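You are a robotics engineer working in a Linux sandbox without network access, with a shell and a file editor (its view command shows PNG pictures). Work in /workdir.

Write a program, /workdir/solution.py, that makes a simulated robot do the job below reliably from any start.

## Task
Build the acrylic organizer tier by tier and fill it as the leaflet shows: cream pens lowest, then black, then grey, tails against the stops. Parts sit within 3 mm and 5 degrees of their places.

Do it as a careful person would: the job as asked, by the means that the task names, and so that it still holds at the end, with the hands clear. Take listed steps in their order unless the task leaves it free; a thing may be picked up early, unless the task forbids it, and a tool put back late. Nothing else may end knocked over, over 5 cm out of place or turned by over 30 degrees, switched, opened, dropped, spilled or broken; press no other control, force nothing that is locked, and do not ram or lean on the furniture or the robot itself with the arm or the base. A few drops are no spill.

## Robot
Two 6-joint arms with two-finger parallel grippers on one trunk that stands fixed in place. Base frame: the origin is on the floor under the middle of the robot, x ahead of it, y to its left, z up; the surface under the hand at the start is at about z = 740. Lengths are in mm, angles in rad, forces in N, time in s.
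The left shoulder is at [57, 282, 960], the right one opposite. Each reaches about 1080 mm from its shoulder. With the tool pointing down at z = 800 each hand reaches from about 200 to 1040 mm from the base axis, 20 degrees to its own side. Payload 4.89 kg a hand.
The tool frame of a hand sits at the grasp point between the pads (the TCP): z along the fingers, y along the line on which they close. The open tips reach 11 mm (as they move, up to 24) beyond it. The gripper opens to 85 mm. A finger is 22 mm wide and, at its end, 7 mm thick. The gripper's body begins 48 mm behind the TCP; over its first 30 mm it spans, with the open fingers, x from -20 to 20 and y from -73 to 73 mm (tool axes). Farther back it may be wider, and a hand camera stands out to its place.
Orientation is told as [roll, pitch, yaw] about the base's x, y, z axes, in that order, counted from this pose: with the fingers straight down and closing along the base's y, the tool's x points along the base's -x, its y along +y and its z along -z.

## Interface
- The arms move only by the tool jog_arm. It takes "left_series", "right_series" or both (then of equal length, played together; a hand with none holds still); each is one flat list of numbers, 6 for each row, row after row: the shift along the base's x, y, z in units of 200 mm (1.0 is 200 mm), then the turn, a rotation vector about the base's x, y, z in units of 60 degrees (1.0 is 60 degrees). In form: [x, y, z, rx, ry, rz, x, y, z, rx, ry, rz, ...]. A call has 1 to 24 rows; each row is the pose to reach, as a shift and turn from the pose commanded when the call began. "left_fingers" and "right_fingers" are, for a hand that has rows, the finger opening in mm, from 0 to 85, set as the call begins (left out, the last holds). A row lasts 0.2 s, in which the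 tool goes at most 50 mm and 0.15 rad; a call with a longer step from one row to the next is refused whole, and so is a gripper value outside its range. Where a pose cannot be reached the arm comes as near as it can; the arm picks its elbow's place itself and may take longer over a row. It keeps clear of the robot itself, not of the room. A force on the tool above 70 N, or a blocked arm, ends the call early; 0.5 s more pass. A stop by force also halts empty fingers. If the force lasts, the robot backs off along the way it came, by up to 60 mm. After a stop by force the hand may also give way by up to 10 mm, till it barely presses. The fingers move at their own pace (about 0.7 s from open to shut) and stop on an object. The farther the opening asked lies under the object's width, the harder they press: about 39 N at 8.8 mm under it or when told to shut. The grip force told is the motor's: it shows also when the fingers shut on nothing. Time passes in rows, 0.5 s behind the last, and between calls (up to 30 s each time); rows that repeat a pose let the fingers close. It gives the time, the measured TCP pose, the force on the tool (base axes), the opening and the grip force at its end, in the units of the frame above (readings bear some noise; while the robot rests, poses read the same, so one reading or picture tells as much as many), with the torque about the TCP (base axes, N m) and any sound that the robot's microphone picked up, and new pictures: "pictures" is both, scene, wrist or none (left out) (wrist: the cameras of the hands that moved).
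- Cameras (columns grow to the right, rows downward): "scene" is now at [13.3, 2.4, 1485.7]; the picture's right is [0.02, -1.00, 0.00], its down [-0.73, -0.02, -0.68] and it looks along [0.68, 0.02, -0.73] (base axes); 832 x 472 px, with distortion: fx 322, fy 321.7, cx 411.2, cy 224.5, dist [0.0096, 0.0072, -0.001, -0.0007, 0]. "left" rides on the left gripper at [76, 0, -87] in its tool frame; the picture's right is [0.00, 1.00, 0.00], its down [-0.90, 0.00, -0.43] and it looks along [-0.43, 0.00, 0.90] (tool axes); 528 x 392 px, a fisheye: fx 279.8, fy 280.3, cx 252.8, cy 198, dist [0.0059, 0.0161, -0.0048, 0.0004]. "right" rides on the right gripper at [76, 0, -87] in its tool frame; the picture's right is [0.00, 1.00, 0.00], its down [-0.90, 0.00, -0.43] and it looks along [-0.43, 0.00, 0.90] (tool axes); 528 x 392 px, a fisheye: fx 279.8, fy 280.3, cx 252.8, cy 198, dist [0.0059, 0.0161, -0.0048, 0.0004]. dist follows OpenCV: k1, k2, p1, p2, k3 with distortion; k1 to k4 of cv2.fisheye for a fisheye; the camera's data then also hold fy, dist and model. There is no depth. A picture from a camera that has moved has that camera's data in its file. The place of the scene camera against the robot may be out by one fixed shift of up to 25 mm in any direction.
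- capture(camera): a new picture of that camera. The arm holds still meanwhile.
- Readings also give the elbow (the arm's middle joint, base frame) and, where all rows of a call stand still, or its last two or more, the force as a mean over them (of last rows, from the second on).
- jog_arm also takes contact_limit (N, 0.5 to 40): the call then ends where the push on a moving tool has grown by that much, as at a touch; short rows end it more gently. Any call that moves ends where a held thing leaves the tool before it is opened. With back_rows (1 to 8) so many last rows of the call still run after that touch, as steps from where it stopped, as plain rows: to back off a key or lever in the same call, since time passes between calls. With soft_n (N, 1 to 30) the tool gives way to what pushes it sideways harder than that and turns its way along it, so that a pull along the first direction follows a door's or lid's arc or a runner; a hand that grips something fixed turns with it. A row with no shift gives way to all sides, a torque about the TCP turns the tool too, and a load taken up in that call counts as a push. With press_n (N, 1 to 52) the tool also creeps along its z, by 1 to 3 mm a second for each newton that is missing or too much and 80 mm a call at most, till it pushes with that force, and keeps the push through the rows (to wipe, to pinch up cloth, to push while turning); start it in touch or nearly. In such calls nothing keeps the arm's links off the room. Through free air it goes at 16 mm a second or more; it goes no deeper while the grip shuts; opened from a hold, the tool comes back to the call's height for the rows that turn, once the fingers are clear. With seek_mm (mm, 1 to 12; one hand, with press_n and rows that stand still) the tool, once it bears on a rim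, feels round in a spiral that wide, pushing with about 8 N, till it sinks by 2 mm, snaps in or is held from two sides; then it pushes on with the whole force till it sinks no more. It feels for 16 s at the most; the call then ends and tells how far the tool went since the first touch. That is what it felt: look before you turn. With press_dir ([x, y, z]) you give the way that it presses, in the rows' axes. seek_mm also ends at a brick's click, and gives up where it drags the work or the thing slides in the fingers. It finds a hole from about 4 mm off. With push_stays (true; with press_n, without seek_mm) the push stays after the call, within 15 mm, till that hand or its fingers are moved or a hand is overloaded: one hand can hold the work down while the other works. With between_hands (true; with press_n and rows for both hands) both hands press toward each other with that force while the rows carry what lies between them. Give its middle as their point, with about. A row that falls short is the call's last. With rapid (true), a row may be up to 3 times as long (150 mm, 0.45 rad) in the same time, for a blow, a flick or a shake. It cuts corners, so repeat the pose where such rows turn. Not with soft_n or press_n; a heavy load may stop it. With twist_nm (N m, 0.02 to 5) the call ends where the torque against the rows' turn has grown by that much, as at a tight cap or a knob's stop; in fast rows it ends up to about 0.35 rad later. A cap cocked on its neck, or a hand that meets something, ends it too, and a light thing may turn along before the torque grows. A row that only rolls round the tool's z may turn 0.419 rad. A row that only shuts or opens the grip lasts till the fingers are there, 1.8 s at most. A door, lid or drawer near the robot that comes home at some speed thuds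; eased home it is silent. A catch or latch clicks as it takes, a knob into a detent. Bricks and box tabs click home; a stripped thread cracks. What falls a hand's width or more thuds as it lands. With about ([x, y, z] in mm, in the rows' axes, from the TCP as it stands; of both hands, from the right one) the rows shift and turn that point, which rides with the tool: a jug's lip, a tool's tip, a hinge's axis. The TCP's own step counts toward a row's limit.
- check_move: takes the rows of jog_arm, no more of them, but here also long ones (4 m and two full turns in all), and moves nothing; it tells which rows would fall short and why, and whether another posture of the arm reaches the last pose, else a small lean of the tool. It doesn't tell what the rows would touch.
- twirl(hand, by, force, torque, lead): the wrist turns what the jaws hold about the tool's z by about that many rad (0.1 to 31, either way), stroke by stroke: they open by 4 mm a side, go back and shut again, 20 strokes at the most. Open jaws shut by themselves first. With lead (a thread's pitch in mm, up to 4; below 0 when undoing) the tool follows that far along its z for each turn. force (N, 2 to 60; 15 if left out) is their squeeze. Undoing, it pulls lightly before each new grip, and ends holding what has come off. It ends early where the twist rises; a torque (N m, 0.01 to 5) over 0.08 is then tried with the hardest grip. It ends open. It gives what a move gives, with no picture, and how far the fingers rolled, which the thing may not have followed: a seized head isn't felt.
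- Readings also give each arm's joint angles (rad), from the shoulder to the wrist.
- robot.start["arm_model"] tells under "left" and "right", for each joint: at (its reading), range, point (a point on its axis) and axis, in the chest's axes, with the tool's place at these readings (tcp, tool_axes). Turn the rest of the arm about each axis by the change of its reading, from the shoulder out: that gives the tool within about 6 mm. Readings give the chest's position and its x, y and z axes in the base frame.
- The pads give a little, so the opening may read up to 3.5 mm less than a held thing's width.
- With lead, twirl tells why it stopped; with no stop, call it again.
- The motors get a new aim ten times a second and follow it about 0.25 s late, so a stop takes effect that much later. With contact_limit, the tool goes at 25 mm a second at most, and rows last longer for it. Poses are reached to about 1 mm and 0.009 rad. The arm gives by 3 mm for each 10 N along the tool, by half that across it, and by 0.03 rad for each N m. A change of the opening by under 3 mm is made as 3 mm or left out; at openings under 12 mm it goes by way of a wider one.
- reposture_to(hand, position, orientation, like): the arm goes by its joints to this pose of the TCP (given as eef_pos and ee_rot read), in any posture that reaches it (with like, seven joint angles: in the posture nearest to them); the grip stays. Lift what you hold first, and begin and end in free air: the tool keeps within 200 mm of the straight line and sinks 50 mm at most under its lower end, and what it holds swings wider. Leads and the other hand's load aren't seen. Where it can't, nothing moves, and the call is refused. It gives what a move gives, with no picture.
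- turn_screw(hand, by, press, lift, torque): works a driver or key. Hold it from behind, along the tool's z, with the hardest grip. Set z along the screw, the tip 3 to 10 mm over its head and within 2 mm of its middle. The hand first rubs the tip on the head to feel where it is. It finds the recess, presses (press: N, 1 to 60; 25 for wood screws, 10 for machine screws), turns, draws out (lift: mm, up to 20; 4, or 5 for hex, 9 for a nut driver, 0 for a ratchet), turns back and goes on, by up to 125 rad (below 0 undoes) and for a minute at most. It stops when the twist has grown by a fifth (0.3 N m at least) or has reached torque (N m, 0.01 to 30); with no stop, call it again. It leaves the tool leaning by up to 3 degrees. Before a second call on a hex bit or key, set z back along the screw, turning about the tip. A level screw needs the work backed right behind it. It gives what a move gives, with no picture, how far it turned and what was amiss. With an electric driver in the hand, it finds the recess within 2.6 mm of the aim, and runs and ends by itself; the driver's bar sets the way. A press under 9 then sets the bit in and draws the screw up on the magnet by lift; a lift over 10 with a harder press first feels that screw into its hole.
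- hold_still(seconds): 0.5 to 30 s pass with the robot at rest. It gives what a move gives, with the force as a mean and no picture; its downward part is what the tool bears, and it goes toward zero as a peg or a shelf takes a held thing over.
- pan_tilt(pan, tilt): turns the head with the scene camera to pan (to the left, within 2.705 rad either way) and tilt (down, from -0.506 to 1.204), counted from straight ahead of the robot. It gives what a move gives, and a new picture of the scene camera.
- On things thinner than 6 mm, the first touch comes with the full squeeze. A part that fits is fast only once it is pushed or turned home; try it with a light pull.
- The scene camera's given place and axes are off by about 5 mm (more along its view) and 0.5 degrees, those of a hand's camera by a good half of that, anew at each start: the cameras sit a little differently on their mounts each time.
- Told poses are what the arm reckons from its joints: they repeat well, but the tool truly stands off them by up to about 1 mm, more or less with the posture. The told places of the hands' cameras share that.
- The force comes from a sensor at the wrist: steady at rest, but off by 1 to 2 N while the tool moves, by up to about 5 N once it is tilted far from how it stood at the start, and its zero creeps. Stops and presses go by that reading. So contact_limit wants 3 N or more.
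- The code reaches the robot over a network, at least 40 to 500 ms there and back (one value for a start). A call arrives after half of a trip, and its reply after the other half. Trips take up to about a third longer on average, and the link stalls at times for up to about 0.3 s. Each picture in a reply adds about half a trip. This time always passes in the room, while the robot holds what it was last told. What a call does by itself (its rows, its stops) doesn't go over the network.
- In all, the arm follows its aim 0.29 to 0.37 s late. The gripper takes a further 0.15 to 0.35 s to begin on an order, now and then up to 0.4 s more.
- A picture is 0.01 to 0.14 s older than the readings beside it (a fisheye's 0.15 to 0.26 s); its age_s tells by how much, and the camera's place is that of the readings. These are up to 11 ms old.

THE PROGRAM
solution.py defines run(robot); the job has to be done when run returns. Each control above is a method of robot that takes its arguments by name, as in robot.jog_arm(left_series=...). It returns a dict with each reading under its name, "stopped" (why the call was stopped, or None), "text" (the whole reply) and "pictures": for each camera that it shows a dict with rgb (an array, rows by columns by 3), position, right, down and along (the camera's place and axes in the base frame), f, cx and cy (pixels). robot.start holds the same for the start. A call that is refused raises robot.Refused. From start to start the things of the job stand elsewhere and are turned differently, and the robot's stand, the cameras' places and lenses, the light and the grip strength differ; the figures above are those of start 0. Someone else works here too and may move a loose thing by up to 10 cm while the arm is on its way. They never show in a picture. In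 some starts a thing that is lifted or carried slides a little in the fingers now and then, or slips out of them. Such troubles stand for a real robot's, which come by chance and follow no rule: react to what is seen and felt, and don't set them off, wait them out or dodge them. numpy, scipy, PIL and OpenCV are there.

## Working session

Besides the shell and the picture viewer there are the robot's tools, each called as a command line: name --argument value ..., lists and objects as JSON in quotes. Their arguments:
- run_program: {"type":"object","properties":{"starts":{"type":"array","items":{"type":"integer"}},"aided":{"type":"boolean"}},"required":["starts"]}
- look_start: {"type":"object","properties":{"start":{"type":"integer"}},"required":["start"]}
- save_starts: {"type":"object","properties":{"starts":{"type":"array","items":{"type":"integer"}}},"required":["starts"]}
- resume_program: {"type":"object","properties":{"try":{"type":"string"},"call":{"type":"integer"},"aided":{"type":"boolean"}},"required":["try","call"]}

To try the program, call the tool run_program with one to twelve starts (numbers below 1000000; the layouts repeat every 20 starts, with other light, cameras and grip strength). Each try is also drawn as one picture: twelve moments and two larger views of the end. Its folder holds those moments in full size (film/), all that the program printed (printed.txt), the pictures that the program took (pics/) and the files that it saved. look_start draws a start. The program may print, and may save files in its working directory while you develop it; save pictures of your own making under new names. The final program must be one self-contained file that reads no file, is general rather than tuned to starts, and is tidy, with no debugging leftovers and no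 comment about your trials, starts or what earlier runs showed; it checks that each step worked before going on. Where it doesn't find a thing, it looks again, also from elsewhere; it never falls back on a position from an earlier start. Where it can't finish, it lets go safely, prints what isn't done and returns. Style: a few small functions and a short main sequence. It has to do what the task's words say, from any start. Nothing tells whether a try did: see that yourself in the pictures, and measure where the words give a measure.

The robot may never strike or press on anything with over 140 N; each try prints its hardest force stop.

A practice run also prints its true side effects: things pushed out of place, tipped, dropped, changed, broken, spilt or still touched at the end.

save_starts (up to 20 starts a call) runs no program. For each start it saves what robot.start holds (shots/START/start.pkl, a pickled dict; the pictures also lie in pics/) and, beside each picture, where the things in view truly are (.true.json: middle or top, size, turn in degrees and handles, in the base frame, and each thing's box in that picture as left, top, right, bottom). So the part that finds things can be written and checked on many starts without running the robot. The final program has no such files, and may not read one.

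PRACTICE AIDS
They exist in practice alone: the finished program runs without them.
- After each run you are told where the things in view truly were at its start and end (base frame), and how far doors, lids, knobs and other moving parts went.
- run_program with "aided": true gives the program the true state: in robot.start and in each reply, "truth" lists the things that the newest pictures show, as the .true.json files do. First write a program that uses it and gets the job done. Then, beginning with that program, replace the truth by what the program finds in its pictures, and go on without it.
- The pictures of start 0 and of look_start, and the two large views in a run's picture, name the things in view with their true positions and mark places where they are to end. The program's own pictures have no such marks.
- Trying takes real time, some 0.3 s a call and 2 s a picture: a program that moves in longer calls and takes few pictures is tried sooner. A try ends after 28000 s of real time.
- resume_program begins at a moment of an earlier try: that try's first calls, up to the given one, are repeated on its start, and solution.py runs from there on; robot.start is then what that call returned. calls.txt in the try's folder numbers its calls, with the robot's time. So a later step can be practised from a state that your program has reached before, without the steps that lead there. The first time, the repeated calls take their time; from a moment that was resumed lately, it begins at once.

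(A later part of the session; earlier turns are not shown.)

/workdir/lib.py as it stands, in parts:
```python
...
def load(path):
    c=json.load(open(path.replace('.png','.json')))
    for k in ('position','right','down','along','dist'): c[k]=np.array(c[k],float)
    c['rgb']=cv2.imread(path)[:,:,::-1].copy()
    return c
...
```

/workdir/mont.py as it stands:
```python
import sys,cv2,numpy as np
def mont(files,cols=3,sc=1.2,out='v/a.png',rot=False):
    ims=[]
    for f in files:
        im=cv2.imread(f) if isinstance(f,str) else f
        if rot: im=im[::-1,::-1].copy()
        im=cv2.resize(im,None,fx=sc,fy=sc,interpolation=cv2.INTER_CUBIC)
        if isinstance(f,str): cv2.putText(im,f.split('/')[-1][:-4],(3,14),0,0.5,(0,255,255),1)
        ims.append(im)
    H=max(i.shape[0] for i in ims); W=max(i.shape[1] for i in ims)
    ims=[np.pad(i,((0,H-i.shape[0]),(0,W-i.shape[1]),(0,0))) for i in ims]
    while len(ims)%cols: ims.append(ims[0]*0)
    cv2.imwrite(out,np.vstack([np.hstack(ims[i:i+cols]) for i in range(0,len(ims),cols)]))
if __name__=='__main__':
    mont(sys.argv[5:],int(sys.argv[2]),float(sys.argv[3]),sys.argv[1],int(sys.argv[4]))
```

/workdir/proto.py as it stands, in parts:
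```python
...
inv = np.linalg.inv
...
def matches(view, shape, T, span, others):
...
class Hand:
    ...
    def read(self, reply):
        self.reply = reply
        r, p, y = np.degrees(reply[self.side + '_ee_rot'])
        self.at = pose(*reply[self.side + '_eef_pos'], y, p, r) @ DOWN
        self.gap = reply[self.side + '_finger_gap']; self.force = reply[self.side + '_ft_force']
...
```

```bash
cd /workdir; python3 - <<'E'
import pickle,numpy as np
for s in (0,9):
    d=pickle.load(open(f'/workdir/shots/{s}/start.pkl','rb'))
    print(d['chest position'])
    for k,v in d['arm_model']['right'].items(): print(k,np.round(v,3).tolist() if not isinstance(v,str) else v)
print([pickle.load(open(f'/workdir/shots/{s}/start.pkl','rb'))['chest position'] for s in range(20)])
E
```

```text
[0.1, 0.0, 959.9]
at [-0.109, 0.234, 0.0, 1.547, 1.78, 1.571, -0.109]
range [[-2.967, 2.967], [-1.658, 1.955], [0.0, 0.0], [0.035, 2.862], [-1.152, 4.765], [-2.967, 2.967], [-3.054, 3.054]]
point [[60.0, -420.0, 0.0], [75.0, -282.8, 0.0], [75.0, -282.8, 0.0], [158.5, -423.8, 413.5], [539.7, -465.5, 331.9], [553.5, -339.2, 331.9], [652.8, -350.1, 231.8]]
axis [[0.0, 0.0, 1.0], [0.109, 0.994, 0.0], [0.0, 0.0, 0.0], [0.109, 0.994, 0.0], [-0.109, -0.994, 0.0], [-0.994, 0.109, 0.001], [-0.001, 0.0, -1.0]]Traceback (most recent call last):
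  File "<stdin>", line 5, in <module>
    return _wrapfunc(a, 'round', decimals=decimals, out=out)
    return _wrapit(obj, method, *args, **kwds)
    result = getattr(arr, method)(*args, **kwds)
numpy._core._exceptions._UFuncOutputCastingError: Cannot cast ufunc 'multiply' output from dtype('float64') to dtype('bool') with casting rule 'same_kind'
```

```bash
cd /workdir; python3 - <<'E'
import pickle,numpy as np
d=pickle.load(open(f'/workdir/shots/0/start.pkl','rb'))
for k,v in d['arm_model']['right'].items():
    if k not in('at','range','point','axis'): print(k,v)
print(d['arm_model']['left'])
print([pickle.load(open(f'/workdir/shots/{s}/start.pkl','rb'))['chest position'] for s in range(20)])
E
```

```text
slides [False, False, False, False, False, False, False]
tcp [652.7, -350.1, 89.8]
tool_axes [[-1.0, 0.0001, 0.0007], [0.0001, 1.0, 0.0], [-0.0007, 0.0, -1.0]]
{'at': [0.02217, 0.29025, 0.0, 1.44304, 1.73241, 1.57062, 0.02234], 'range': [[-2.96706, 2.96706], [-1.65806, 1.95477], [0.0, 0.0], [0.03491, 2.86234], [-1.15192, 4.76475], [-2.96706, 2.96706], [-3.05433, 3.05433]], 'point': [[60.0, 420.0, 0.0], [57.0, 282.0, 0.0], [57.0, 282.0, 0.0], [181.5, 410.3, 407.2], [568.2, 401.8, 343.8], [565.4, 274.8, 343.8], [665.3, 272.6, 243.7]], 'axis': [[0.0, 0.0, -1.0], [0.0221, 0.9998, 0.0], [0.0, 0.0, 0.0], [0.0221, 0.9998, 0.0], [-0.0221, -0.9998, 0.0], [0.9998, -0.0221, -0.0008], [0.0008, 0.0001, 1.0]], 'slides': [False, False, False, False, False, False, False], 'tcp': [665.2, 272.6, 101.7], 'tool_axes': [[-1.0, -0.0002, 0.0008], [-0.0002, 1.0, -0.0001], [-0.0008, -0.0001, -1.0]]}
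[[0.1, 0.0, 959.9], [0.0, 0.0, 960.2], [0.2, 0.1, 960.0], [0.1, 0.2, 960.0], [-0.2, -0.1, 959.9], [0.0, -0.1, 959.9], [0.0, 0.0, 960.0], [0.2, -0.0, 959.9], [0.2, 0.0, 960.1], [0.3, 0.0, 960.0], [0.0, 0.3, 960.1], [0.1, -0.2, 960.0], [-0.1, 0.1, 960.0], [0.1, -0.0, 959.9], [-0.1, -0.0, 959.9], [0.1, 0.0, 959.9], [0.2, -0.1, 959.9], [0.0, 0.2, 960.0], [-0.1, -0.0, 959.8], [0.0, -0.0, 960.1]]
```

```bash
mkdir -p /workdir/src; cd /workdir/src; cat > a_geometry.py <<'E'
"""Builds the three-tier acrylic pen organizer and fills it as the leaflet shows.

Poses are 4x4 matrices, lengths mm, angles degrees. The parts are found and measured
by fitting their edges to the pictures of the hand cameras.
"""
from dataclasses import dataclass

import cv2
import numpy as np
from numpy.linalg import inv, norm
from scipy.spatial.transform import Rotation


# ---------------------------------------------------------------- geometry

def pose(x=0., y=0., z=0., yaw=0., pitch=0., roll=0.):
    T = np.eye(4)
    T[:3, :3] = Rotation.from_euler('xyz', [roll, pitch, yaw], degrees=True).as_matrix()
    T[:3, 3] = x, y, z
    return T


def from_vector(v):
    """The pose given by a shift and a rotation vector (rad)."""
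    T = pose(*v[:3])
    T[:3, :3] = Rotation.from_rotvec(v[3:]).as_matrix()
    return T


def to_vector(T):
    return np.r_[T[:3, 3], Rotation.from_matrix(T[:3, :3]).as_rotvec()]


def apply(T, points):
    return points @ T[:3, :3].T + T[:3, 3]


def unit(v):
    return v / (norm(v, axis=-1, keepdims=True) + 1e-9)


def wrap(angle):
    return (angle + 180) % 360 - 180


def yaw_of(T):
    return np.degrees(np.arctan2(-T[0, 1], T[1, 1]))


def level(T):
    """T with its tilt taken out."""
    return pose(*T[:3, 3], yaw_of(T))


def raised(T, by):
    return pose(z=by) @ T


def at_height(T, z):
    return raised(T, z - T[2, 3])


def apart(A, B):
    """Distance and angle between two poses."""
    v = to_vector(inv(A) @ B)
    return norm(v[:3]), np.degrees(norm(v[3:]))


def grid(*axes):
    return np.stack(np.meshgrid(*axes, indexing='ij'), -1).reshape(-1, len(axes)).astype(float)


SAME, HALF_TURN, DOWN = pose(), pose(yaw=180), pose(pitch=180)
X, Y, Z = np.eye(3)


E
cat > b_parts.py <<'E'
# ---------------------------------------------------------------- the parts
# A part's origin is the middle of its underside (of a pen: of its axis); y points to
# the stop wall or the pen's tail. An edge sample holds its place, its direction, the
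# normals of the two faces that meet there and, on the side of a rod, the rod's radius.

TABLE, BOARD, TIER, PLATE = 740, 18, 42, 4
NOTCHES, SIDES = (-39, -13, 13, 39), (-70, 70)


def line(a, b, n1=0 * X, n2=0 * X, radius=0):
    length = norm(b - a)
    steps = np.linspace(1.5, length - 1.5, max(2, int(length / 2.5))) if length > 4 else []
    return [np.r_[a + unit(b - a) * s, unit(b - a), n1, n2, radius] for s in steps]


def rod(a, b, radius, rim):
    """A cylinder whose ends are rounded off by rim."""
    axis = unit(b - a)
    around = [np.cos(t) * X + np.sin(t) * np.cross(axis, X) for t in np.radians(range(0, 360, 20))]
    ends = [np.r_[end + n * (radius - rim), np.cross(n, axis), n, out, 0]
            for end, out in ((a, -axis), (b, axis)) for n in around]
    return line(a, b, radius=radius) + line(a, b, radius=-radius) + ends


def prism(outline, y0, y1):
    """An outline in x and z, drawn out along y."""
    a = np.array([(x, y0, z) for x, z in outline], float)
    b, depth = np.roll(a, -1, 0), (y1 - y0) * Y
    n = unit(np.cross(Y, b - a))
    return [sample for i in range(len(a)) for sample in line(a[i], b[i], n[i], -Y)
            + line(a[i] + depth, b[i] + depth, n[i], Y) + line(a[i], a[i] + depth, n[i], n[i - 1])]


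def block(x, y0, y1, z0, z1):
    return prism([(-x, z0), (x, z0), (x, z1), (-x, z1)], y0, y1)


def comb(y0, y1, z, floor):
    notch = [(9.5, 8), (6.5, 5), (6.5, 0), (-6.5, 0), (-6.5, 5), (-9.5, 8)]
    teeth = [(x + dx, z + floor + dz) for x in NOTCHES[::-1] for dx, dz in notch]
    return prism([(-52, z), (52, z), (52, z + floor + 8), *teeth, (-52, z + floor + 8)], y0, y1)


def pins(x, z0, z1):
    return [s for y in (-36, 36) for s in rod(np.array([x, y, z0]), np.array([x, y, z1]), 3, .3)]


def deck(x, y, z):
    """Edges and boxes of a plate that bears the two combs and the stop wall."""
    plate = [sample for sample in block(x, -y, y, 0, z) if sample[2] > z - .1]
    edges = plate + comb(-46.1, -34.1, z, 15) + comb(22.9, 28.9, z, 5.9) + block(52, 50, 56, z, z + 21.9)
    return np.array(edges), [((-52, y0, z), (52, y1, z + h)) for y0, y1, h in ((-46, -34, 15), (23, 29, 6), (50, 56, 22))]


def bar(height, extra=()):
    return np.array([*block(6, -52, 52, 0, height), *extra]), [((-6, -52, 0), (6, 52, height))]


@dataclass(eq=False)
class Shape:
    name: str
    edges: np.ndarray
    boxes: list = ()            # solid stuff, which hides what lies behind it
    top: tuple = ()             # half width, half length and height of the outline from above
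    grasp: tuple = ()           # the TCP's x, y, z and yaw
    width: float = 12           # what the fingers close on


BASE = Shape('base', *deck(83.6, 62.9, 17.3), (83.6, 62.9, 17.3))
REST = Shape('pen rest', *deck(79, 56, 3.1), (79, 56, 3.1), (0, -8.6, 20.3, 0), 75)
RISER = Shape('riser', *bar(37.5, pins(0, 37.5, 49)), (6, 52, 37.5), (0, 0, 44, 90))
RAIL = Shape('rail', *bar(23.5), (6, 52, 23.5), (0, 0, 35, 90))
PEN = Shape('pen', np.array(rod(-68.8 * Y, 68.8 * Y, 5.9, .5)), [((-4, -69, -4), (4, 69, 4))],
            (6, 69, 0), (0, 8, 18, 90))


E
cat > c_vision.py <<'E'
# ---------------------------------------------------------------- vision

def sample(image, uv):
    flat = uv.astype(np.float32).reshape(len(uv), -1, 2)
    return cv2.remap(image, flat, None, cv2.INTER_CUBIC).reshape(*uv.shape[:-1], -1)


def gradients(image):
    smooth = cv2.GaussianBlur(image.astype(np.float32), (0, 0), .6)
    return [cv2.Scharr(smooth, -1, *d) / 32 for d in ((1, 0), (0, 1))]


def tip_reach(gap):
    """How far the finger tips stand beyond the TCP at this opening."""
    return np.sqrt(57.15 ** 2 - (gap / 2 - 5) ** 2) - 32.75


def hand_boxes(gap):
    """The fingers, their links and the gripper's body, in the tool frame."""
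    inner, tip = gap / 2, tip_reach(gap)
    finger = [((-12, inner - 1, tip - 40), (12, inner + 11, tip + 1)),
              ((-15, inner + 1, tip - 55), (15, inner + 32, tip - 37)),
              ((-20, inner, -85), (20, max(66, inner + 32), tip - 55))]
    return [np.sort(np.multiply(box, (1, s, 1)), 0) for box in finger for s in (1, -1)] + [((-38, -42, -140), (38, 42, -62))]


def camera_pose(picture):
    return np.r_[np.column_stack([picture[k] for k in ('right', 'down', 'along', 'position')]), [[0, 0, 0, 1]]]


class View:
    """A picture of a hand's camera."""

    def __init__(self, picture, hand):
        self.picture, self.hand, self.told = picture, hand, camera_pose(picture)
        self.image = picture['rgb'].astype(np.float32)
        self.gx, self.gy = gradients(self.image)
        self.grain = 1.5 + 1.5 * np.median(norm(self.gx, axis=2))
        self.tool = self.told @ inv(hand.bracket)
        self.held = []
        self.free = np.pad(np.ones(np.subtract(self.image.shape[:2], 8), np.uint8), 4)
        for low, high in hand_boxes(hand.gap):
            corners = self.project(self.tool, grid(*np.linspace(low, high, 3).T))
            cv2.fillConvexPoly(self.free, cv2.convexHull(corners.astype(np.int32)), 0)

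    @property
    def camera(self):
        return self.told @ self.hand.correction

    def pixels(self, q):
        """Where the fisheye shows points that are given in its own frame."""
        p, r = self.picture, norm(q[..., :2], axis=-1) + 1e-9
        angle = np.arctan2(r, q[..., 2])
        scale = angle * np.polyval([*p['dist'][::-1], 1], np.minimum(angle, 1.3) ** 2) / r
        return q[..., :2] * scale[..., None] * [p['f'], p['fy']] + [p['cx'], p['cy']]

    def project(self, T, points):
        return self.pixels(apply(inv(self.camera) @ T, points))

    def shows(self, uv):
        u, v = np.moveaxis(np.clip(uv, 0, np.subtract(self.free.shape[::-1], 1)).astype(int), -1, 0)
        return self.free[v, u] > 0

    def colours(self, T, points):
        """The colours at these points of a part; nan where the picture doesn't show them."""
        uv = self.project(T, points)
        return np.where(self.shows(uv)[..., None], sample(self.image, uv).clip(1), np.nan)

    def outline(self, shape, T, hiding):
        """The edge points of a part that can be seen, their pixels and their normals there."""
        p, d, n1, n2, radius = np.split(shape.edges, [3, 6, 9, 12], 1)
        eye = self.camera[:3, 3]
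        sight = unit(apply(inv(T), eye) - p)
        p = p + unit(np.cross(d, sight)) * radius
        uv = self.project(T, p)
        along = self.project(T, p + .5 * d) - uv
        seen = (np.maximum((sight * n1).sum(1), (sight * n2).sum(1)) > .1) | (radius[:, 0] != 0)
        seen &= self.shows(uv) & (norm(along, axis=1) > .1) & ~hidden(eye, apply(T, p), [(shape, T), *hiding, *self.held])
        return p[seen], uv[seen], unit(along[seen])[:, ::-1] * [1, -1], abs(d[seen, 1]) > .99

    def contrast(self, uv, normal):
        """Squared colour gradient across and along lines with these normals."""
        gx, gy, nx, ny = sample(self.gx, uv), sample(self.gy, uv), normal[..., :1], normal[..., 1:]
        return ((gx * nx + gy * ny) ** 2).sum(-1), ((gy * nx - gx * ny) ** 2).sum(-1)

    def match(self, shape, T, span, hiding=()):
        """For each edge point, the picture's edge within span pixels: place, normal and weight."""
        p, uv, normal, _ = self.outline(shape, T, hiding)
        if not len(p):
            return self, p, uv, normal, np.zeros(0)
        steps = np.arange(-span, span + .01, .25)
        across, along = self.contrast(uv[:, None] + steps[:, None] * normal[:, None], normal[:, None])
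        left, middle, right = across[:, :-2], across[:, 1:-1], across[:, 2:]
        peak = (middle - along[:, 1:-1]).clip(0) * (middle > left) * (middle >= right)
        best = np.arange(len(p)), (peak ** .25 * np.exp(-.5 * (steps[1:-1] / span) ** 2)).argmax(1)
        fine = (left - right)[best] / np.minimum((left - 2 * middle + right)[best], -1e-6)
        shift = steps[best[1] + 1] + .125 * fine.clip(-1, 1)
        return self, p, uv + normal * shift[:, None], normal, peak[best] / (peak[best] + 2 * self.grain ** 2)

    def score(self, shape, T, hiding=()):
        """About 0 where the picture has none of the part's edges, toward 1 where it has all."""
        p, uv, normal, lengthwise = self.outline(shape, T, hiding)
        if len(p) < 12:
            return 0.
        across, along = self.contrast(uv, normal)
        agree = (across - along) / (across + along + self.grain ** 2)
        return float(np.sqrt(np.prod([max(0, agree[k].sum() / (k.sum() + 2)) for k in (lengthwise, ~lengthwise)])))


def hidden(eye, points, parts):
    behind = np.zeros(len(points), bool)
    for shape, T in parts:
        origin = apply(inv(T), eye)
        ray = apply(inv(T), points) - origin + 1e-9
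        for low, high in shape.boxes:
            a, b = (np.add(low, .4) - origin) / ray, (np.subtract(high, .4) - origin) / ray
            enter, leave = np.minimum(a, b).max(1), np.maximum(a, b).min(1)
            behind |= (enter < leave) & (enter < .99) & (leave > 0)
    return behind


def solve(matches, T, prior, spread, tolerance, calibrate=False):
    """Moves T (and, to calibrate, the camera on its mount) so that the matched edges meet."""
    hand, count = matches[0][0].hand, 12 if calibrate else 6
    stiffness = np.r_[spread[:3], np.radians(spread[3:]), 6, 6, 6, .015, .015, .015] ** -2.
    for _ in range(3):
        H = np.diag(stiffness)
        rhs = -stiffness * np.r_[to_vector(inv(prior) @ T), to_vector(hand.correction)]
        for view, p, uv, normal, weight in matches:
            C = inv(view.camera) @ T
            q = apply(C, p)
            at = view.pixels(q)
            slope = np.stack([((view.pixels(q + e / 100) - at) * normal).sum(1) * 100 for e in (X, Y, Z)], 1)
            error, local = ((uv - at) * normal).sum(1), slope @ C[:3, :3]
            J = np.c_[local, np.cross(p, local), -slope, -np.cross(q, slope)]
            weight = weight / (1 + (error / tolerance) ** 2) ** 2
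            H, rhs = H + (J.T * weight) @ J, rhs + J.T @ (weight * error)
        step = np.linalg.solve(H[:count, :count], rhs[:count])
        T = T @ from_vector(step[:6])
        if calibrate:
            hand.correction = hand.correction @ from_vector(step[6:])
    return T


FLAT = (9, 9, .05, .02, .02, 5)
FREE = (9, 9, 3, 2, .5, 5)


def fit(views, shape, prior, spread=FLAT, hiding=(), spans=(5, 3, 2, 1.5)):
    """The pose near the prior that suits the views best; spread tells how far off the prior may be."""
    T = prior
    for span in spans:
        T = solve([view.match(shape, T, span, hiding) for view in views], T, prior, spread, max(.45, span / 3))
    return T


def rectangles(view, shape, z, count):
    """Poses at which the view, laid flat, has an outline like the top of a part that stands at z."""
    half_x, half_y, top = shape.top
    height = view.camera[2, 3] - z - top
    step = max(1., height / 220)
    middle = view.camera[:2, 3] + view.camera[:2, 2] * height * .6
    axis = np.arange(-1.15 * height - 60, 1.15 * height + 60, step)
    uv = view.project(pose(*middle, z + top), grid(axis, axis, [0])).reshape(len(axis), len(axis), 2)
    gx, gy = gradients(sample(view.image, uv))
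    turn = ((gy + 1j * gx) ** 2).sum(2) / ((gx ** 2 + gy ** 2).sum(2) + view.grain ** 2) * view.shows(uv)
    turn = cv2.GaussianBlur(np.dstack([turn.real, turn.imag]).astype(np.float32), (0, 0), .7)
    margin = int(np.hypot(half_x, half_y) / step) + 2
    turn = np.pad(turn, ((margin, margin), (margin, margin), (0, 0)))
    sides = [(grid((-half_x, half_x), np.arange(-half_y, half_y, .5), [0]), 0),
             (grid(np.arange(-half_x, half_x, .25), (-half_y, half_y), [0]), 90)]
    best, best_yaw = np.zeros((2, len(axis), len(axis)))
    for yaw in np.arange(0, 180, 2.5):
        template = np.zeros((2 * margin + 1, 2 * margin + 1, 2), np.float32)
        for points, facing in sides:
            i, j, _ = np.rint(apply(pose(yaw=yaw), points) / step + margin).astype(int).T
            double = np.radians(2 * (yaw + facing))
            np.add.at(template, (i, j), np.array([np.cos(double), np.sin(double)]) / sum(len(s) for s, _ in sides))
        response = cv2.matchTemplate(turn, template, cv2.TM_CCORR)
        best, best_yaw = np.maximum(best, response), np.where(response > best, yaw, best_yaw)
    peaks = np.argwhere((best == cv2.dilate(best, np.ones((7, 7)))) & (best > .22))
    peaks = sorted(map(tuple, peaks), key=lambda k: -best[k])
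    return [pose(*(middle + axis[list(k)]), z, best_yaw[k]) for k in peaks[:count]]


E
cd ..; cat > off.py <<'E'
import glob,json,pickle,time,re,sys
src=''.join(open(f).read() for f in sorted(glob.glob('/workdir/src/[a-z]_*.py')))
exec(compile(src,'core','exec'))
import lib
from mont import mont
def fmt(T): return np.round(np.r_[T[:3,3], Rotation.from_matrix(T[:3,:3]).as_euler('xyz',degrees=True)],2).tolist()
class FakeHand:
    def __init__(s,gap=85,corr=SAME): s.gap,s.correction,s.bracket=gap,corr,pose(76,0,-87,90,0,-25.5)
def mkview(path,gap=85,corr=SAME): return View(lib.load(path),FakeHand(gap,corr))
def corr_of(run,side):
    l=[x for x in open(run+'/printed.txt') if x.startswith('calib')][side=='right']; v=eval(l[l.rindex('['):]); return pose(*v[:3],v[5],v[4],v[3])
def draw(view,items,sc=2,mask=False):
    im=cv2.resize(view.picture['rgb'][:,:,::-1],None,fx=sc,fy=sc,interpolation=cv2.INTER_CUBIC)
    if mask: im[cv2.resize(view.free,None,fx=sc,fy=sc)==0]|=np.array([80,0,0],np.uint8)
    for it in items:
        shape,T,label=it[:3]; col=it[3] if len(it)>3 else (0,0,255)
        p,uv,n,_=view.outline(shape,T,[])
        for a in (uv+.5)*sc-.5: cv2.circle(im,tuple(np.rint(a*16).astype(int)),6,col,-1,cv2.LINE_AA,4)
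        if label: cv2.putText(im,label,tuple(((view.project(T,np.zeros(3))+.5)*sc).astype(int)),0,.45,(0,255,255),1)
    return im
E
cat > o1.py <<'E'
from off import *
ims=[]
for path,shape,z in (('shots/3/pics/000_left.png',RISER,744),('shots/3/pics/000_right.png',PEN,756),('shots/7/pics/000_left.png',REST,744),('shots/7/pics/000_right.png',PEN,756)):
    v=mkview(path); t=time.time(); c=rectangles(v,shape,z,30); t1=time.time()
    out=[]
    for T in c:
        T=max((fit([v],shape,T@f,spans=(3,2,1.5)) for f in ((SAME,HALF_TURN) if shape is REST else (SAME,))),key=lambda T:v.score(shape,T)); out.append((shape,T,'%.2f'%v.score(shape,T)))
    print(path,round(v.grain,1),round(t1-t,1),round(time.time()-t1,1),[o[2] for o in out])
    ims.append(draw(v,[o for o in out if float(o[2])>.4],1.7,True))
mont(ims,2,1)
E
python3 o1.py
```

```text
shots/3/pics/000_left.png 3.8 1.4 0.2 ['0.14', '0.56', '0.50', '0.00', '0.51', '0.34', '0.00', '0.38', '0.35', '0.47', '0.21', '0.07', '0.08', '0.00', '0.26', '0.00', '0.08', '0.23', '0.00', '0.44', '0.15', '0.27', '0.00', '0.22', '0.00', '0.17', '0.00', '0.00', '0.42', '0.00']
shots/3/pics/000_right.png 3.5 1.5 0.1 ['0.61', '0.72', '0.60', '0.73', '0.36', '0.00', '0.65', '0.00', '0.65', '0.00', '0.18', '0.14', '0.00', '0.00', '0.61', '0.47', '0.00', '0.73', '0.00', '0.00', '0.00', '0.00', '0.00', '0.00', '0.00', '0.00', '0.00', '0.35', '0.38', '0.48']
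shots/7/pics/000_left.png 3.7 2.1 0.8 ['0.53', '0.59', '0.23', '0.25', '0.00', '0.11', '0.00', '0.00', '0.00', '0.00', '0.00', '0.20', '0.10', '0.29', '0.00', '0.00', '0.26', '0.00', '0.12', '0.00', '0.00', '0.08', '0.19', '0.00', '0.00', '0.18', '0.26', '0.09', '0.12', '0.00']
shots/7/pics/000_right.png 4.7 1.6 0.2 ['0.82', '0.83', '0.84', '0.82', '0.54', '0.72', '0.62', '0.52', '0.58', '0.58', '0.00', '0.58', '0.58', '0.36', '0.35', '0.00', '0.44', '0.32', '0.27', '0.00', '0.52', '0.00', '0.30', '0.34', '0.49', '0.49', '0.00', '0.20', '0.48', '0.00']
```

View /workdir/v/a.png

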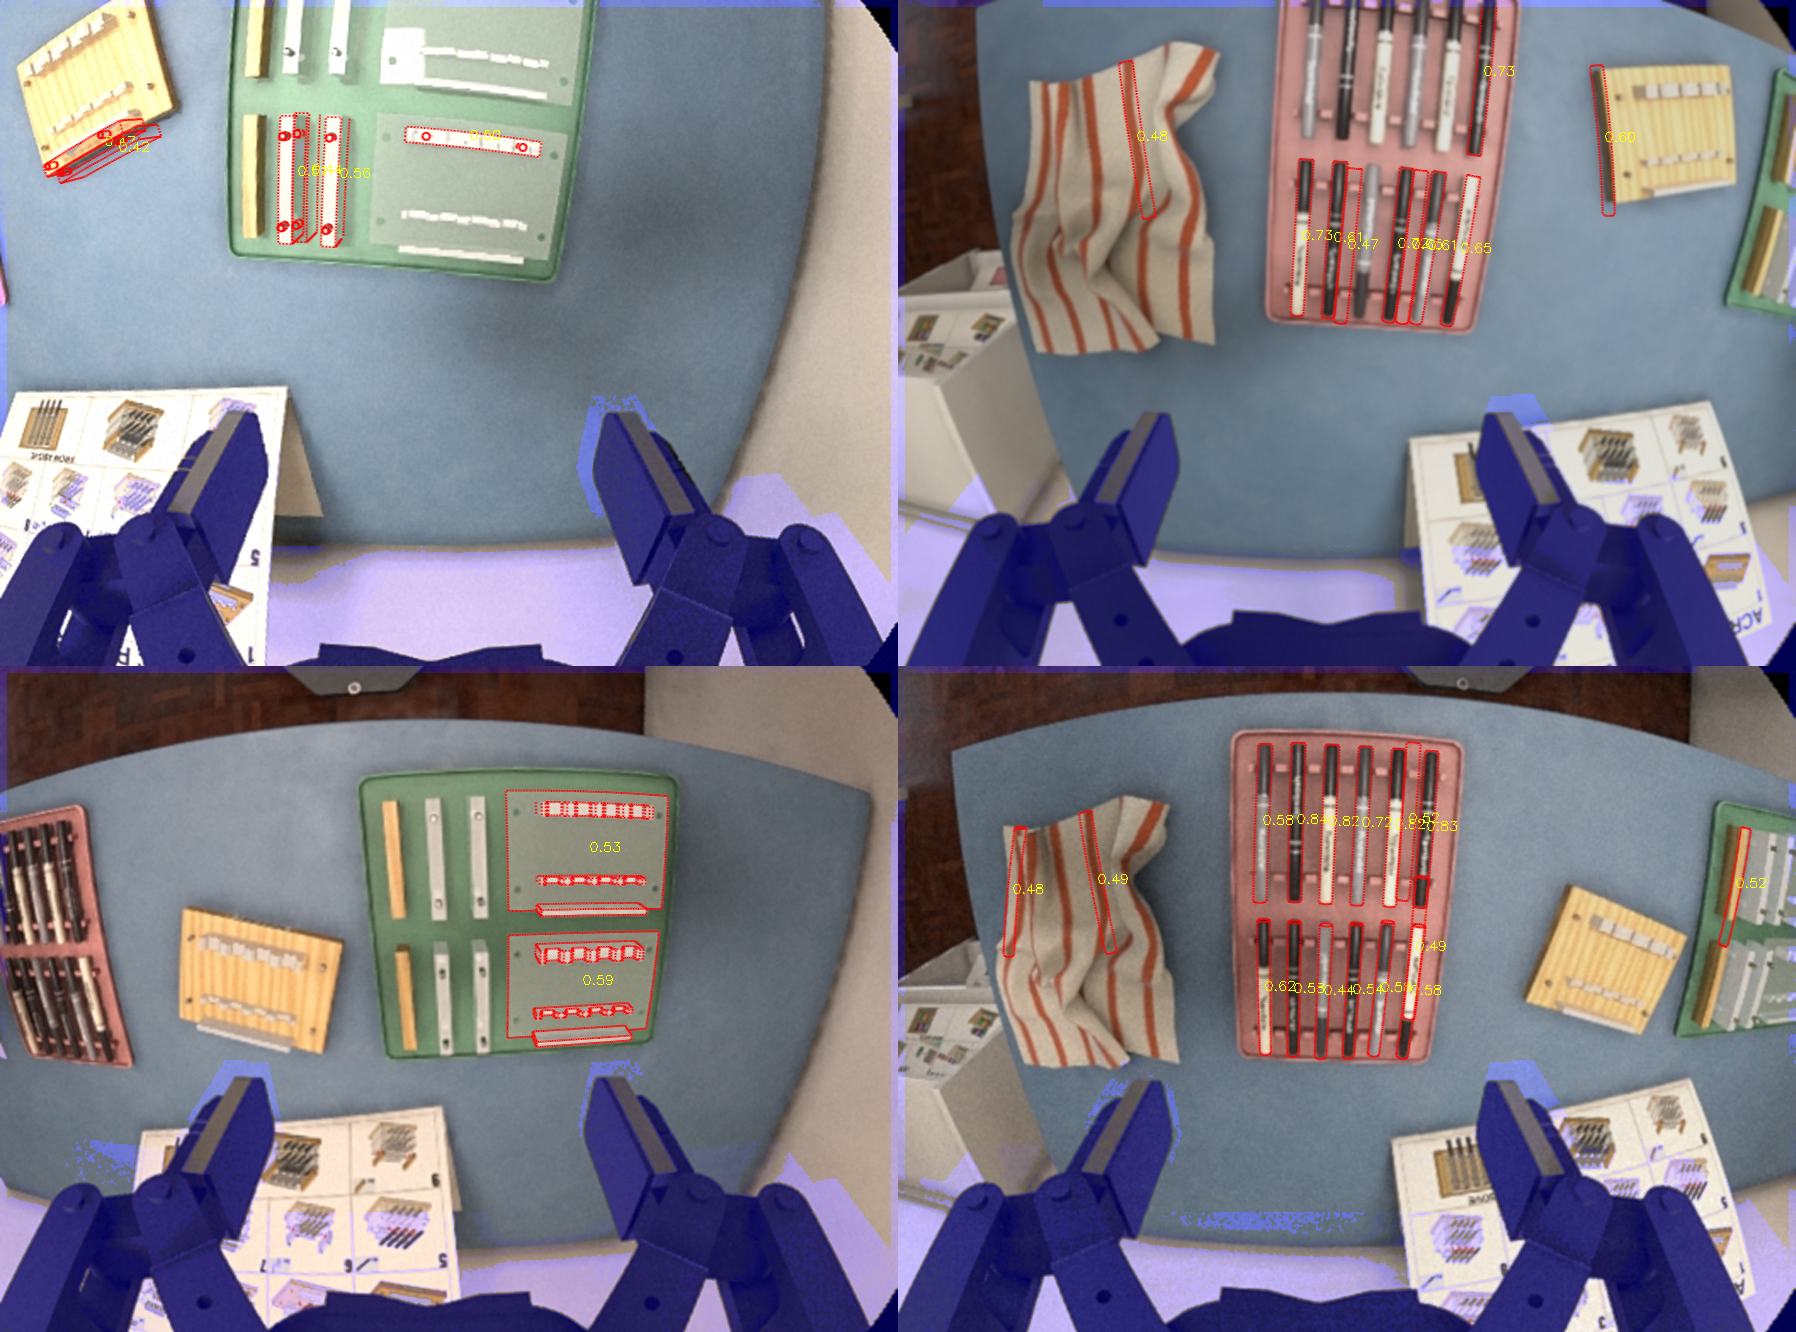

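```bash
cd /workdir; cat > o2.py <<'E'
from off import *
def truth(s):
    t=json.load(open(f'shots/{s}/pics/000_scene.true.json')); return t if isinstance(t,list) else t.get('things',t)
LAY={(0,0):('black',0),(0,1):('cream',0),(0,2):('grey',0),(0,3):('cream',0),(0,4):('black',1),(0,5):('grey',0),(1,0):('cream',1),(1,1):('grey',0),(1,2):('black',0),(1,3):('grey',1),(1,4):('black',0),(1,5):('cream',0)}
def things(s):
    tr=truth(s)
    def get(n): return [pose(*t['centre'][:2],t['foot_top_z'][0],t['yaw']) for t in tr if t['name']==n]
    c=get('calligraphy pen')[0]@pose(z=6,yaw=180)
    out=[(PEN,c@pose((col-2)*28,row*156,0,180*f),k) for (row,col),(k,f) in LAY.items()]
    out+=[(BASE,get('organizer base')[0],'')]+[(RISER,T,'') for T in get('acrylic riser')]+[(REST,T,'') for T in get('acrylic pen rest')]+[(RAIL,T@pose(180),'') for T in get('acrylic pen rest')]
    return out
if __name__=='__main__':
  data=[]
  for s in range(20):
    v=mkview(f'shots/{s}/pics/000_right.png'); c=[fit([v],PEN,T,spans=(3,2,1.5)) for T in rectangles(v,PEN,756,50)]
    for sh,P,k in things(s):
        if sh is not PEN: continue
        if not v.shows(v.project(P,grid([0],[-69,0,69],[0]))).all(): continue
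        m=[T for T in c if norm(T[:2,3]-P[:2,3])<14 and abs(wrap(2*(yaw_of(T)-yaw_of(P))))<10 and np.ptp(np.nanmedian(v.colours(T,grid([0],np.arange(-60,60,3),[0])),0)[:2])<25]
        if not m: print('miss',s,k,fmt(P)); continue
        T=max(m,key=lambda T:v.score(PEN,T))
        if abs(wrap(yaw_of(T)-yaw_of(P)))>90: T=T@HALF_TURN
        data.append((s,k,v.score(PEN,T),v.colours(T,grid(np.arange(-12,12.1,.5),np.arange(-75,75.1,.5),[0]).reshape(49,301,3))))
  pickle.dump(data,open('pens.pkl','wb'))
  cols=[]
  for k in ('cream','black','grey'):
    d=[x for x in data if x[1]==k]; print(k,len(d),np.round(np.percentile([x[2] for x in d],[0,10,50]),2))
    cap=np.array([np.nanmedian(x[3][20:29,20:90].reshape(-1,3),0) for x in d]); bar=np.array([np.nanmedian(x[3][20:29,130:280].reshape(-1,3),0) for x in d])
    for n,a in (('cap',cap.mean(1)),('bar',bar.mean(1)),('ratio',bar.mean(1)/cap.mean(1)),('r/g',bar[:,0]/bar[:,1]),('b/g',bar[:,2]/bar[:,1]),('cap r/g',cap[:,0]/cap[:,1]),('cap b/g',cap[:,2]/cap[:,1])): print('  ',n,np.round(np.percentile(a,[0,5,50,95,100]),2))
    cols.append(np.vstack([np.nan_to_num(x[3])[:,:,::-1].clip(0,255).astype(np.uint8) for x in d[::3][:18]]))
  mont(cols,3,1.4)
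E
python3 o2.py 2>&1 | grep -v Warn | tail -50
```

```text
miss 15 black [628.0, -275.0, 756.0, 0.0, 0.0, -90.0]
miss 19 grey [657.49, -102.72, 756.0, 0.0, 0.0, 89.0]
cream 67 [0.4  0.54 0.74]
   cap [ 41.28  46.58  76.52 101.89 115.47]
   bar [174.39 188.15 226.64 251.99 253.78]
   ratio [2.06 2.3  2.9  4.97 5.14]
   r/g [0.96 0.99 1.02 1.07 1.12]
   b/g [0.85 0.87 0.94 1.   1.  ]
   cap r/g [0.92 0.97 1.05 1.14 1.18]
   cap b/g [0.92 0.93 0.99 1.04 1.07]
black 67 [0.54 0.59 0.73]
   cap [ 42.84  48.99  76.95 106.97 113.17]
   bar [ 51.85  59.91  78.64 147.01 159.36]
   ratio [0.63 0.72 1.06 2.47 2.7 ]
   r/g [0.95 0.97 1.04 1.1  1.14]
   b/g [0.91 0.92 0.98 1.03 1.05]
   cap r/g [0.91 0.97 1.05 1.11 1.16]
   cap b/g [0.92 0.94 0.99 1.05 1.06]
grey 65 [0.17 0.4  0.64]
   cap [ 59.92  67.24  96.26 123.61 131.85]
   bar [133.96 143.11 172.61 215.06 236.45]
   ratio [1.33 1.51 1.83 2.39 2.67]
   r/g [0.92 0.96 1.02 1.06 1.08]
   b/g [0.97 0.97 1.01 1.06 1.07]
   cap r/g [0.92 0.96 1.04 1.09 1.11]
   cap b/g [0.95 0.96 1.01 1.07 1.08]
```

View /workdir/v/a.png

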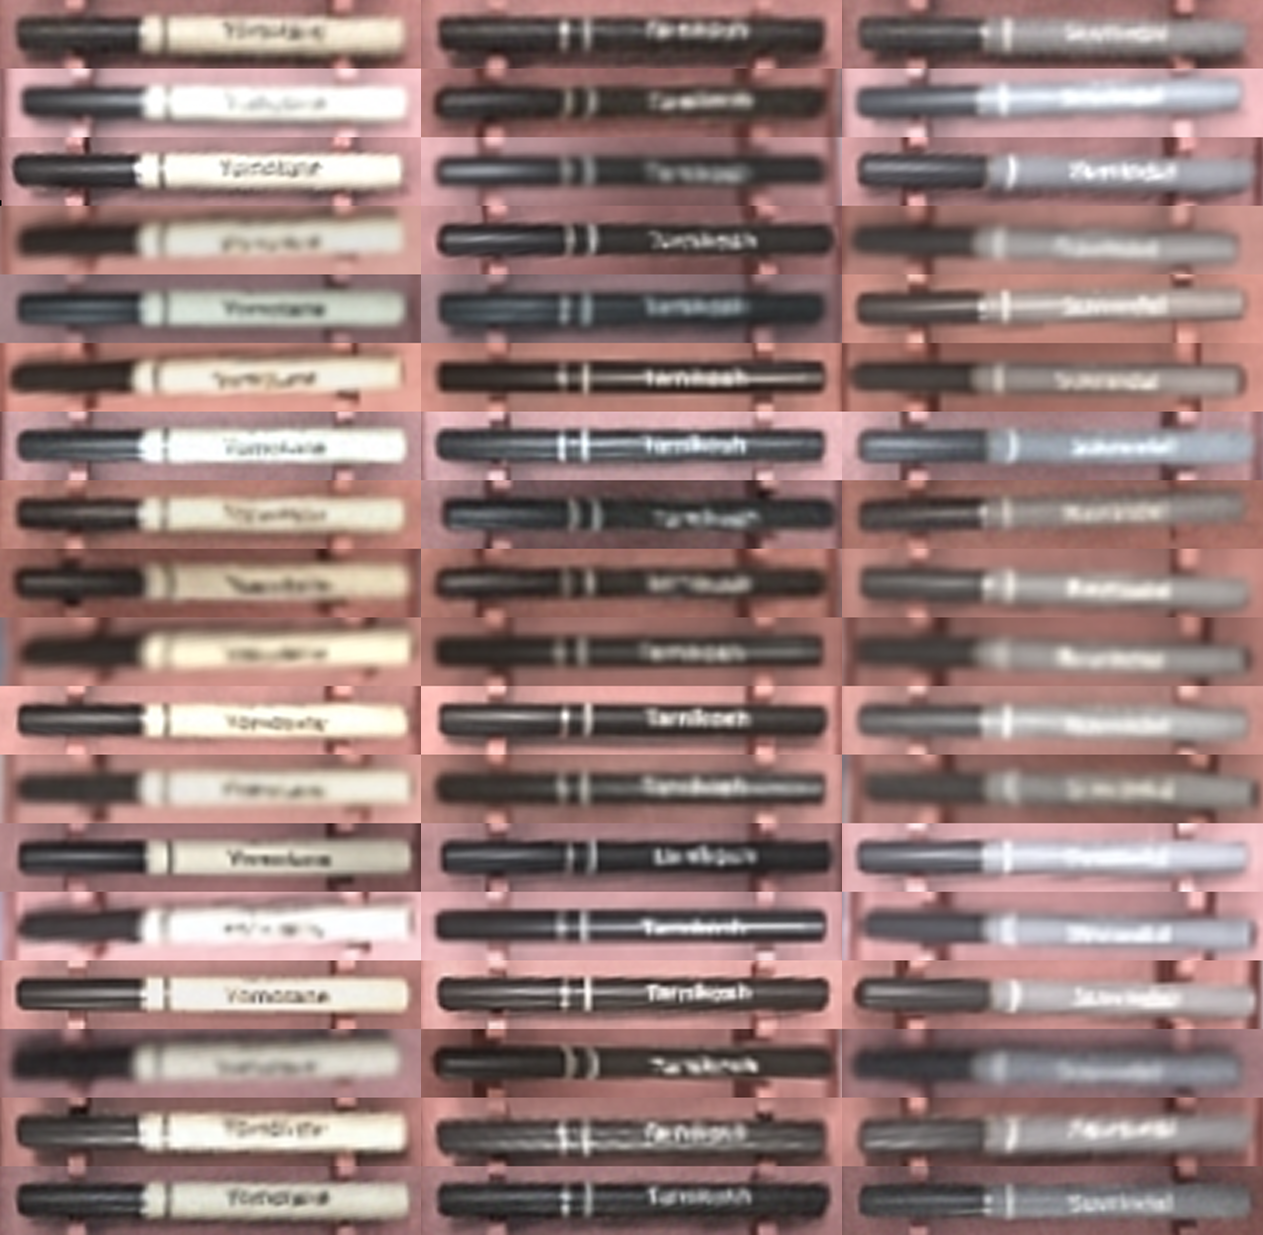

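```bash
cd /workdir; cat mot.py; cat t2.py; ls runs; cat runs/005*/printed.txt | cut -c1-160 | head -70
```

```text
import numpy as np
from scipy.spatial.transform import Rotation as Rot
R0=np.diag([-1.,1,-1])
def ori(yaw=0,pitch=0,roll=0): return Rot.from_euler('xyz',[roll,pitch,yaw],degrees=True).as_matrix()@R0
class Arm:
    def __init__(s,robot,name):
        s.r,s.n=robot,name; s.upd(robot.start)
    def upd(s,rep):
        s.rep=rep; s.p=np.array(rep[s.n+'_eef_pos']); s.R=Rot.from_euler('xyz',rep[s.n+'_ee_rot']).as_matrix()@R0
        s.f=np.array(rep[s.n+'_ft_force']); s.gap=rep[s.n+'_finger_gap']
    def go(s,p,R=None,step=45,hold=1,fingers=None,**kw):
        R=s.R if R is None else R
        d=np.array(p,float)-s.p; w=Rot.from_matrix(R@s.R.T).as_rotvec()
        n=int(max(1,np.ceil(np.linalg.norm(d)/step),np.ceil(np.linalg.norm(w)/0.14)))
        if n+hold>24:
            s.go(s.p+d/2,Rot.from_rotvec(w/2).as_matrix()@s.R,step,0,fingers,**kw); return s.go(p,R,step,hold,None,**kw)
        rows=[np.r_[d*t/200,w*t/(np.pi/3)] for t in [min(1,(i+1)/n) for i in range(n+hold)]]
        if fingers is not None: kw[s.n+'_fingers']=fingers
        rep=s.r.jog_arm(**{s.n+'_series':[float(x) for x in np.ravel(rows)]},**kw); s.upd(rep)
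        if rep['stopped']: print('STOP',rep['stopped'])
        return rep
    def view(s,target,R,dist):
        cam=np.array([76,0,-87.]); al=np.array([-0.43,0,0.903])
        p=np.array(target)-R@(cam+al*dist)
        rep=s.go(p,R,hold=2,pictures='wrist'); print('view',target,p.round(1),s.p,rep['clock']); return rep

I=np.eye(4)
def run(robot):
    L=Hand(robot,'left'); h=L
    B=pose(463.5,-32.8,740,-33.9)
    M=pose(76,0,-87,90,0,-25.5)
    def rep(tag):
        r0=fmt(inv(G)@h.at); clk=h.reply['clock']; v=h.look(); 
        T,q=fit([v],[(BASE,I)],B,[20,20,20,5,5,10],spans=(8,5,3,2,1.5))
        print(tag,clk,'\n  read',r0,'\n  read',fmt(inv(G)@h.at),'\n  cam ',fmt(inv(G)@v.told@inv(M)),'\n  vis ',fmt(inv(G)@B@inv(T)@v.told@inv(M)), h.reply['left_joint angles'])
    h.mount=pose(-1.08,-.52,5.68,-.18,-.01,-.47)
    G=pose(463,-33,850)@DOWN
    h.move(G,hold=1); rep('arrive'); print(h.reply['text']); print([k for k in h.reply])
    rep('again'); h.read(robot.hold_still(seconds=2)); rep('held')
    def jog(d,hold=1,**kw):
        h.read(robot.jog_arm(left_series=(list(np.array(d[:3])/200)+list(np.array(d[3:])/60))*(1+hold),**kw))
    jog([0]*6); rep('zero'); jog([0]*6); rep('zero')
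    for d in ([.5,0,0,0,0,0],[.5,0,0,0,0,0],[-1,0,0,0,0,0],[0,.5,0,0,0,0],[0,-.5,0,0,0,0],[0,0,-10,0,0,0],[0,0,10,0,0,0],[0,0,0,0,0,.3],[0,0,0,0,0,-.3],[0,0,0,0,0,-.3],[0,0,0,0,0,.3],[30,0,0,0,0,0],[-30,0,0,0,0,0],[0,30,0,0,0,0],[0,-30,0,0,0,0]):
        G=pose(*d[:3])@G@pose(yaw=-d[5]); jog(d); rep(str(d))
002_start4
003_start4
004_start4
005_start4
006_start0
006_start1
006_start2
006_start3
006_start5
006_start7
007_start0
arrive 2.6 
  read [0.4, 0.2, -0.1, 0.0, 0.0, 0.0] 
  read [0.4, 0.2, -0.1, 0.0, 0.0, 0.0] 
  cam  [-0.02, 0.35, 0.9, 0.06, -0.01, -0.1] 
  vis  [-0.66, 0.06, 1.2, 0.06, 0.18, -0.12] [0.621, 0.459, 0.0, 1.799, 2.258, 1.571, 0.621]
clock: 2.6
left_eef_pos: [462.6, -32.8, 850.1]
left_ee_rot: [0.0, 0.0, 0.0]
left_ft_force: [0.5, 0.5, 0.6]
left_ft_torque: [-0.07, 0.08, 0.0]
left_finger_gap: 85.1
left_finger_force: 0.1
left_joint angles: [0.621, 0.459, 0.0, 1.799, 2.258, 1.571, 0.621]
left_elbow: [208.8, 305.0, 1341.0]
right_eef_pos: [577.5, -382.7, 1020.3]
right_ee_rot: [-0.002, 0.0, 0.0]
right_ft_force: [0.1, 0.3, 0.0]
right_ft_torque: [-0.05, 0.03, 0.0]
right_finger_gap: 85.1
right_finger_force: 0.1
right_joint angles: [-0.188, 0.068, 0.0, 1.819, 1.888, 1.573, -0.188]
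right_elbow: [89.9, -418.9, 1384.0]
left joints allow a turn about the tool's z of: [3.665, -2.443]
chest position: [-0.2, -0.1, 959.9]
chest axes: [[1.0, 0.0, 0.0], [0.0, 1.0, -0.0001], [0.0, 0.0001, 1.0]]
head pan, tilt: [0.009, 0.983]
['stopped', 'text', 'clock', 'left_eef_pos', 'left_ee_rot', 'left_ft_force', 'left_ft_torque', 'left_finger_gap', 'left_finger_force', 'left_joint angles', 'lef
again 2.6 
  read [0.4, 0.2, -0.1, 0.0, 0.0, 0.0] 
  read [0.4, 0.2, -0.1, 0.0, 0.0, 0.0] 
  cam  [-0.01, 0.35, 0.9, 0.06, -0.0, -0.1] 
  vis  [-0.67, 0.18, 1.25, 0.06, 0.17, -0.12] [0.621, 0.459, 0.0, 1.799, 2.258, 1.571, 0.621]
held 6.6 
  read [0.2, 0.2, -0.1, 0.0, 0.0, 0.0] 
  read [0.2, 0.2, -0.1, 0.0, 0.0, 0.0] 
  cam  [-0.01, 0.36, 0.9, 0.05, -0.0, -0.1] 
  vis  [-0.68, 0.2, 1.23, 0.07, 0.17, -0.13] [0.621, 0.459, 0.0, 1.799, 2.26, 1.571, 0.621]
zero 8.4 
  read [0.2, 0.2, -0.1, 0.0, 0.0, 0.0] 
  read [0.2, 0.2, -0.1, 0.0, 0.0, 0.0] 
  cam  [-0.01, 0.36, 0.9, 0.05, -0.0, -0.11] 
  vis  [-0.7, 0.19, 1.25, 0.07, 0.18, -0.13] [0.621, 0.459, 0.0, 1.799, 2.26, 1.571, 0.621]
zero 10.4 
  read [0.2, 0.2, -0.1, 0.0, 0.0, 0.0] 
  read [0.2, 0.2, -0.1, 0.0, 0.0, 0.0] 
  cam  [-0.01, 0.35, 0.9, 0.05, -0.0, -0.1] 
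  vis  [-0.7, 0.21, 1.22, 0.09, 0.19, -0.13] [0.621, 0.459, 0.0, 1.799, 2.26, 1.571, 0.621]
[0.5, 0, 0, 0, 0, 0] 12.3 
  read [-0.6, 0.1, -0.1, 0.0, 0.0, 0.0] 
  read [-0.6, 0.1, -0.1, 0.0, 0.0, 0.0] 
  cam  [-0.6, 0.41, 0.8, 0.08, 0.0, -0.1] 
  vis  [-1.22, 0.18, 1.23, 0.05, 0.19, -0.12] [0.62, 0.461, 0.0, 1.798, 2.258, 1.571, 0.621]
[0.5, 0, 0, 0, 0, 0] 14.3 
  read [-0.1, 0.1, -0.1, 0.0, 0.0, 0.0] 
  read [-0.1, 0.1, -0.1, 0.0, 0.0, 0.0] 
  cam  [-0.1, 0.41, 0.8, 0.08, 0.0, -0.1] 
  vis  [-0.76, 0.19, 1.22, 0.06, 0.21, -0.12] [0.62, 0.461, 0.0, 1.798, 2.258, 1.571, 0.621]
[-1, 0, 0, 0, 0, 0] 16.2 
  read [0.1, 0.0, -0.2, 0.0, 0.0, 0.0] 
  read [0.1, 0.0, -0.2, 0.0, 0.0, 0.0] 
  cam  [0.05, 0.03, 0.94, 0.08, 0.03, -0.11] 
  vis  [-0.68, 0.15, 1.18, 0.06, 0.16, -0.14] [0.621, 0.459, 0.0, 1.799, 2.26, 1.571, 0.621]
[0, 0.5, 0, 0, 0, 0] 18.2 
  read [0.1, -0.5, -0.2, 0.0, 0.0, 0.0] 
  read [0.1, -0.5, -0.2, 0.0, 0.0, 0.0] 
  cam  [0.05, -0.47, 0.94, 0.08, 0.03, -0.11] 
  vis  [-0.68, -0.31, 1.2, 0.07, 0.17, -0.13] [0.621, 0.459, 0.0, 1.799, 2.26, 1.571, 0.621]
[0, -0.5, 0, 0, 0, 0] 20.0 
  read [0.1, 0.0, -0.1, 0.0, 0.0, 0.0] 
  read [0.1, 0.0, -0.1, 0.0, 0.0, 0.0] 
```

```bash
cd /workdir; cat runs/005*/printed.txt | cut -c1-160 | tail -n +68 | grep -vE 'read' | awk '/^\[/{printf "%s\n",$0;next}{print}' | cut -c1-75 | paste - - - | cut -c1-200
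```

```text
[0, -0.5, 0, 0, 0, 0] 20.0 	  cam  [0.05, 0.03, 0.94, 0.08, 0.03, -0.11] 	  vis  [-0.68, 0.19, 1.2, 0.07, 0.17, -0.14] [0.621, 0.459, 0.0, 1.799, 2.2
[0, 0, -10, 0, 0, 0] 21.9 	  cam  [0.1, 0.45, 0.9, 0.05, 0.0, -0.1] 	  vis  [-0.61, 0.27, 1.22, 0.1, 0.21, -0.12] [0.621, 0.475, 0.0, 1.808, 2.2
[0, 0, 10, 0, 0, 0] 23.9 	  cam  [-0.21, 0.22, 0.9, 0.07, -0.01, -0.1] 	  vis  [-0.62, 0.18, 1.16, 0.07, 0.15, -0.13] [0.621, 0.459, 0.0, 1.799, 2.
[0, 0, 0, 0, 0, 0.3] 25.8 	  cam  [-0.2, 0.23, 1.0, 0.07, 0.0, 0.2] 	  vis  [-0.65, 0.13, 1.27, 0.02, 0.19, 0.17] [0.621, 0.459, 0.0, 1.799, 2.2
[0, 0, 0, 0, 0, -0.3] 27.9 	  cam  [-0.2, 0.23, 1.0, 0.07, 0.0, -0.1] 	  vis  [-0.69, 0.21, 1.26, 0.07, 0.22, -0.12] [0.621, 0.459, 0.0, 1.799, 2.
[0, 0, 0, 0, 0, -0.3] 29.8 	  cam  [-0.11, 0.27, 0.9, 0.06, -0.01, 0.11] 	  vis  [-0.59, -0.02, 1.3, -0.07, 0.14, 0.07] [0.621, 0.459, 0.0, 1.799, 2.
[0, 0, 0, 0, 0, 0.3] 31.8 	  cam  [-0.11, 0.49, 0.9, 0.09, -0.0, -0.09] 	  vis  [-0.66, 0.18, 1.2, 0.07, 0.18, -0.12] [0.621, 0.459, 0.0, 1.799, 2.2
[30, 0, 0, 0, 0, 0] 33.7 	  cam  [-0.37, 0.43, 1.02, 0.06, 0.02, -0.09] 	  vis  [-0.77, 0.24, 1.23, 0.03, 0.31, -0.14] [0.592, 0.499, 0.0, 1.735, 2.
[-30, 0, 0, 0, 0, 0] 35.8 	  cam  [-0.51, 0.32, 1.4, 0.07, -0.0, -0.1] 	  vis  [-1.07, 0.17, 1.53, 0.09, 0.17, -0.11] [0.621, 0.459, 0.0, 1.799, 2.
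[0, 30, 0, 0, 0, 0] 37.8 	  cam  [0.0, 0.45, 0.7, 0.06, 0.0, -0.11] 	  vis  [-0.19, 0.06, 0.61, -0.13, 0.11, -0.22] [0.578, 0.415, 0.0, 1.869, 2
[0, -30, 0, 0, 0, 0] 39.8 	  cam  [-0.2, -0.08, 1.0, 0.07, 0.0, -0.09] 	  vis  [-0.63, -0.37, 1.26, 0.06, 0.18, -0.11] [0.621, 0.461, 0.0, 1.798, 2
```

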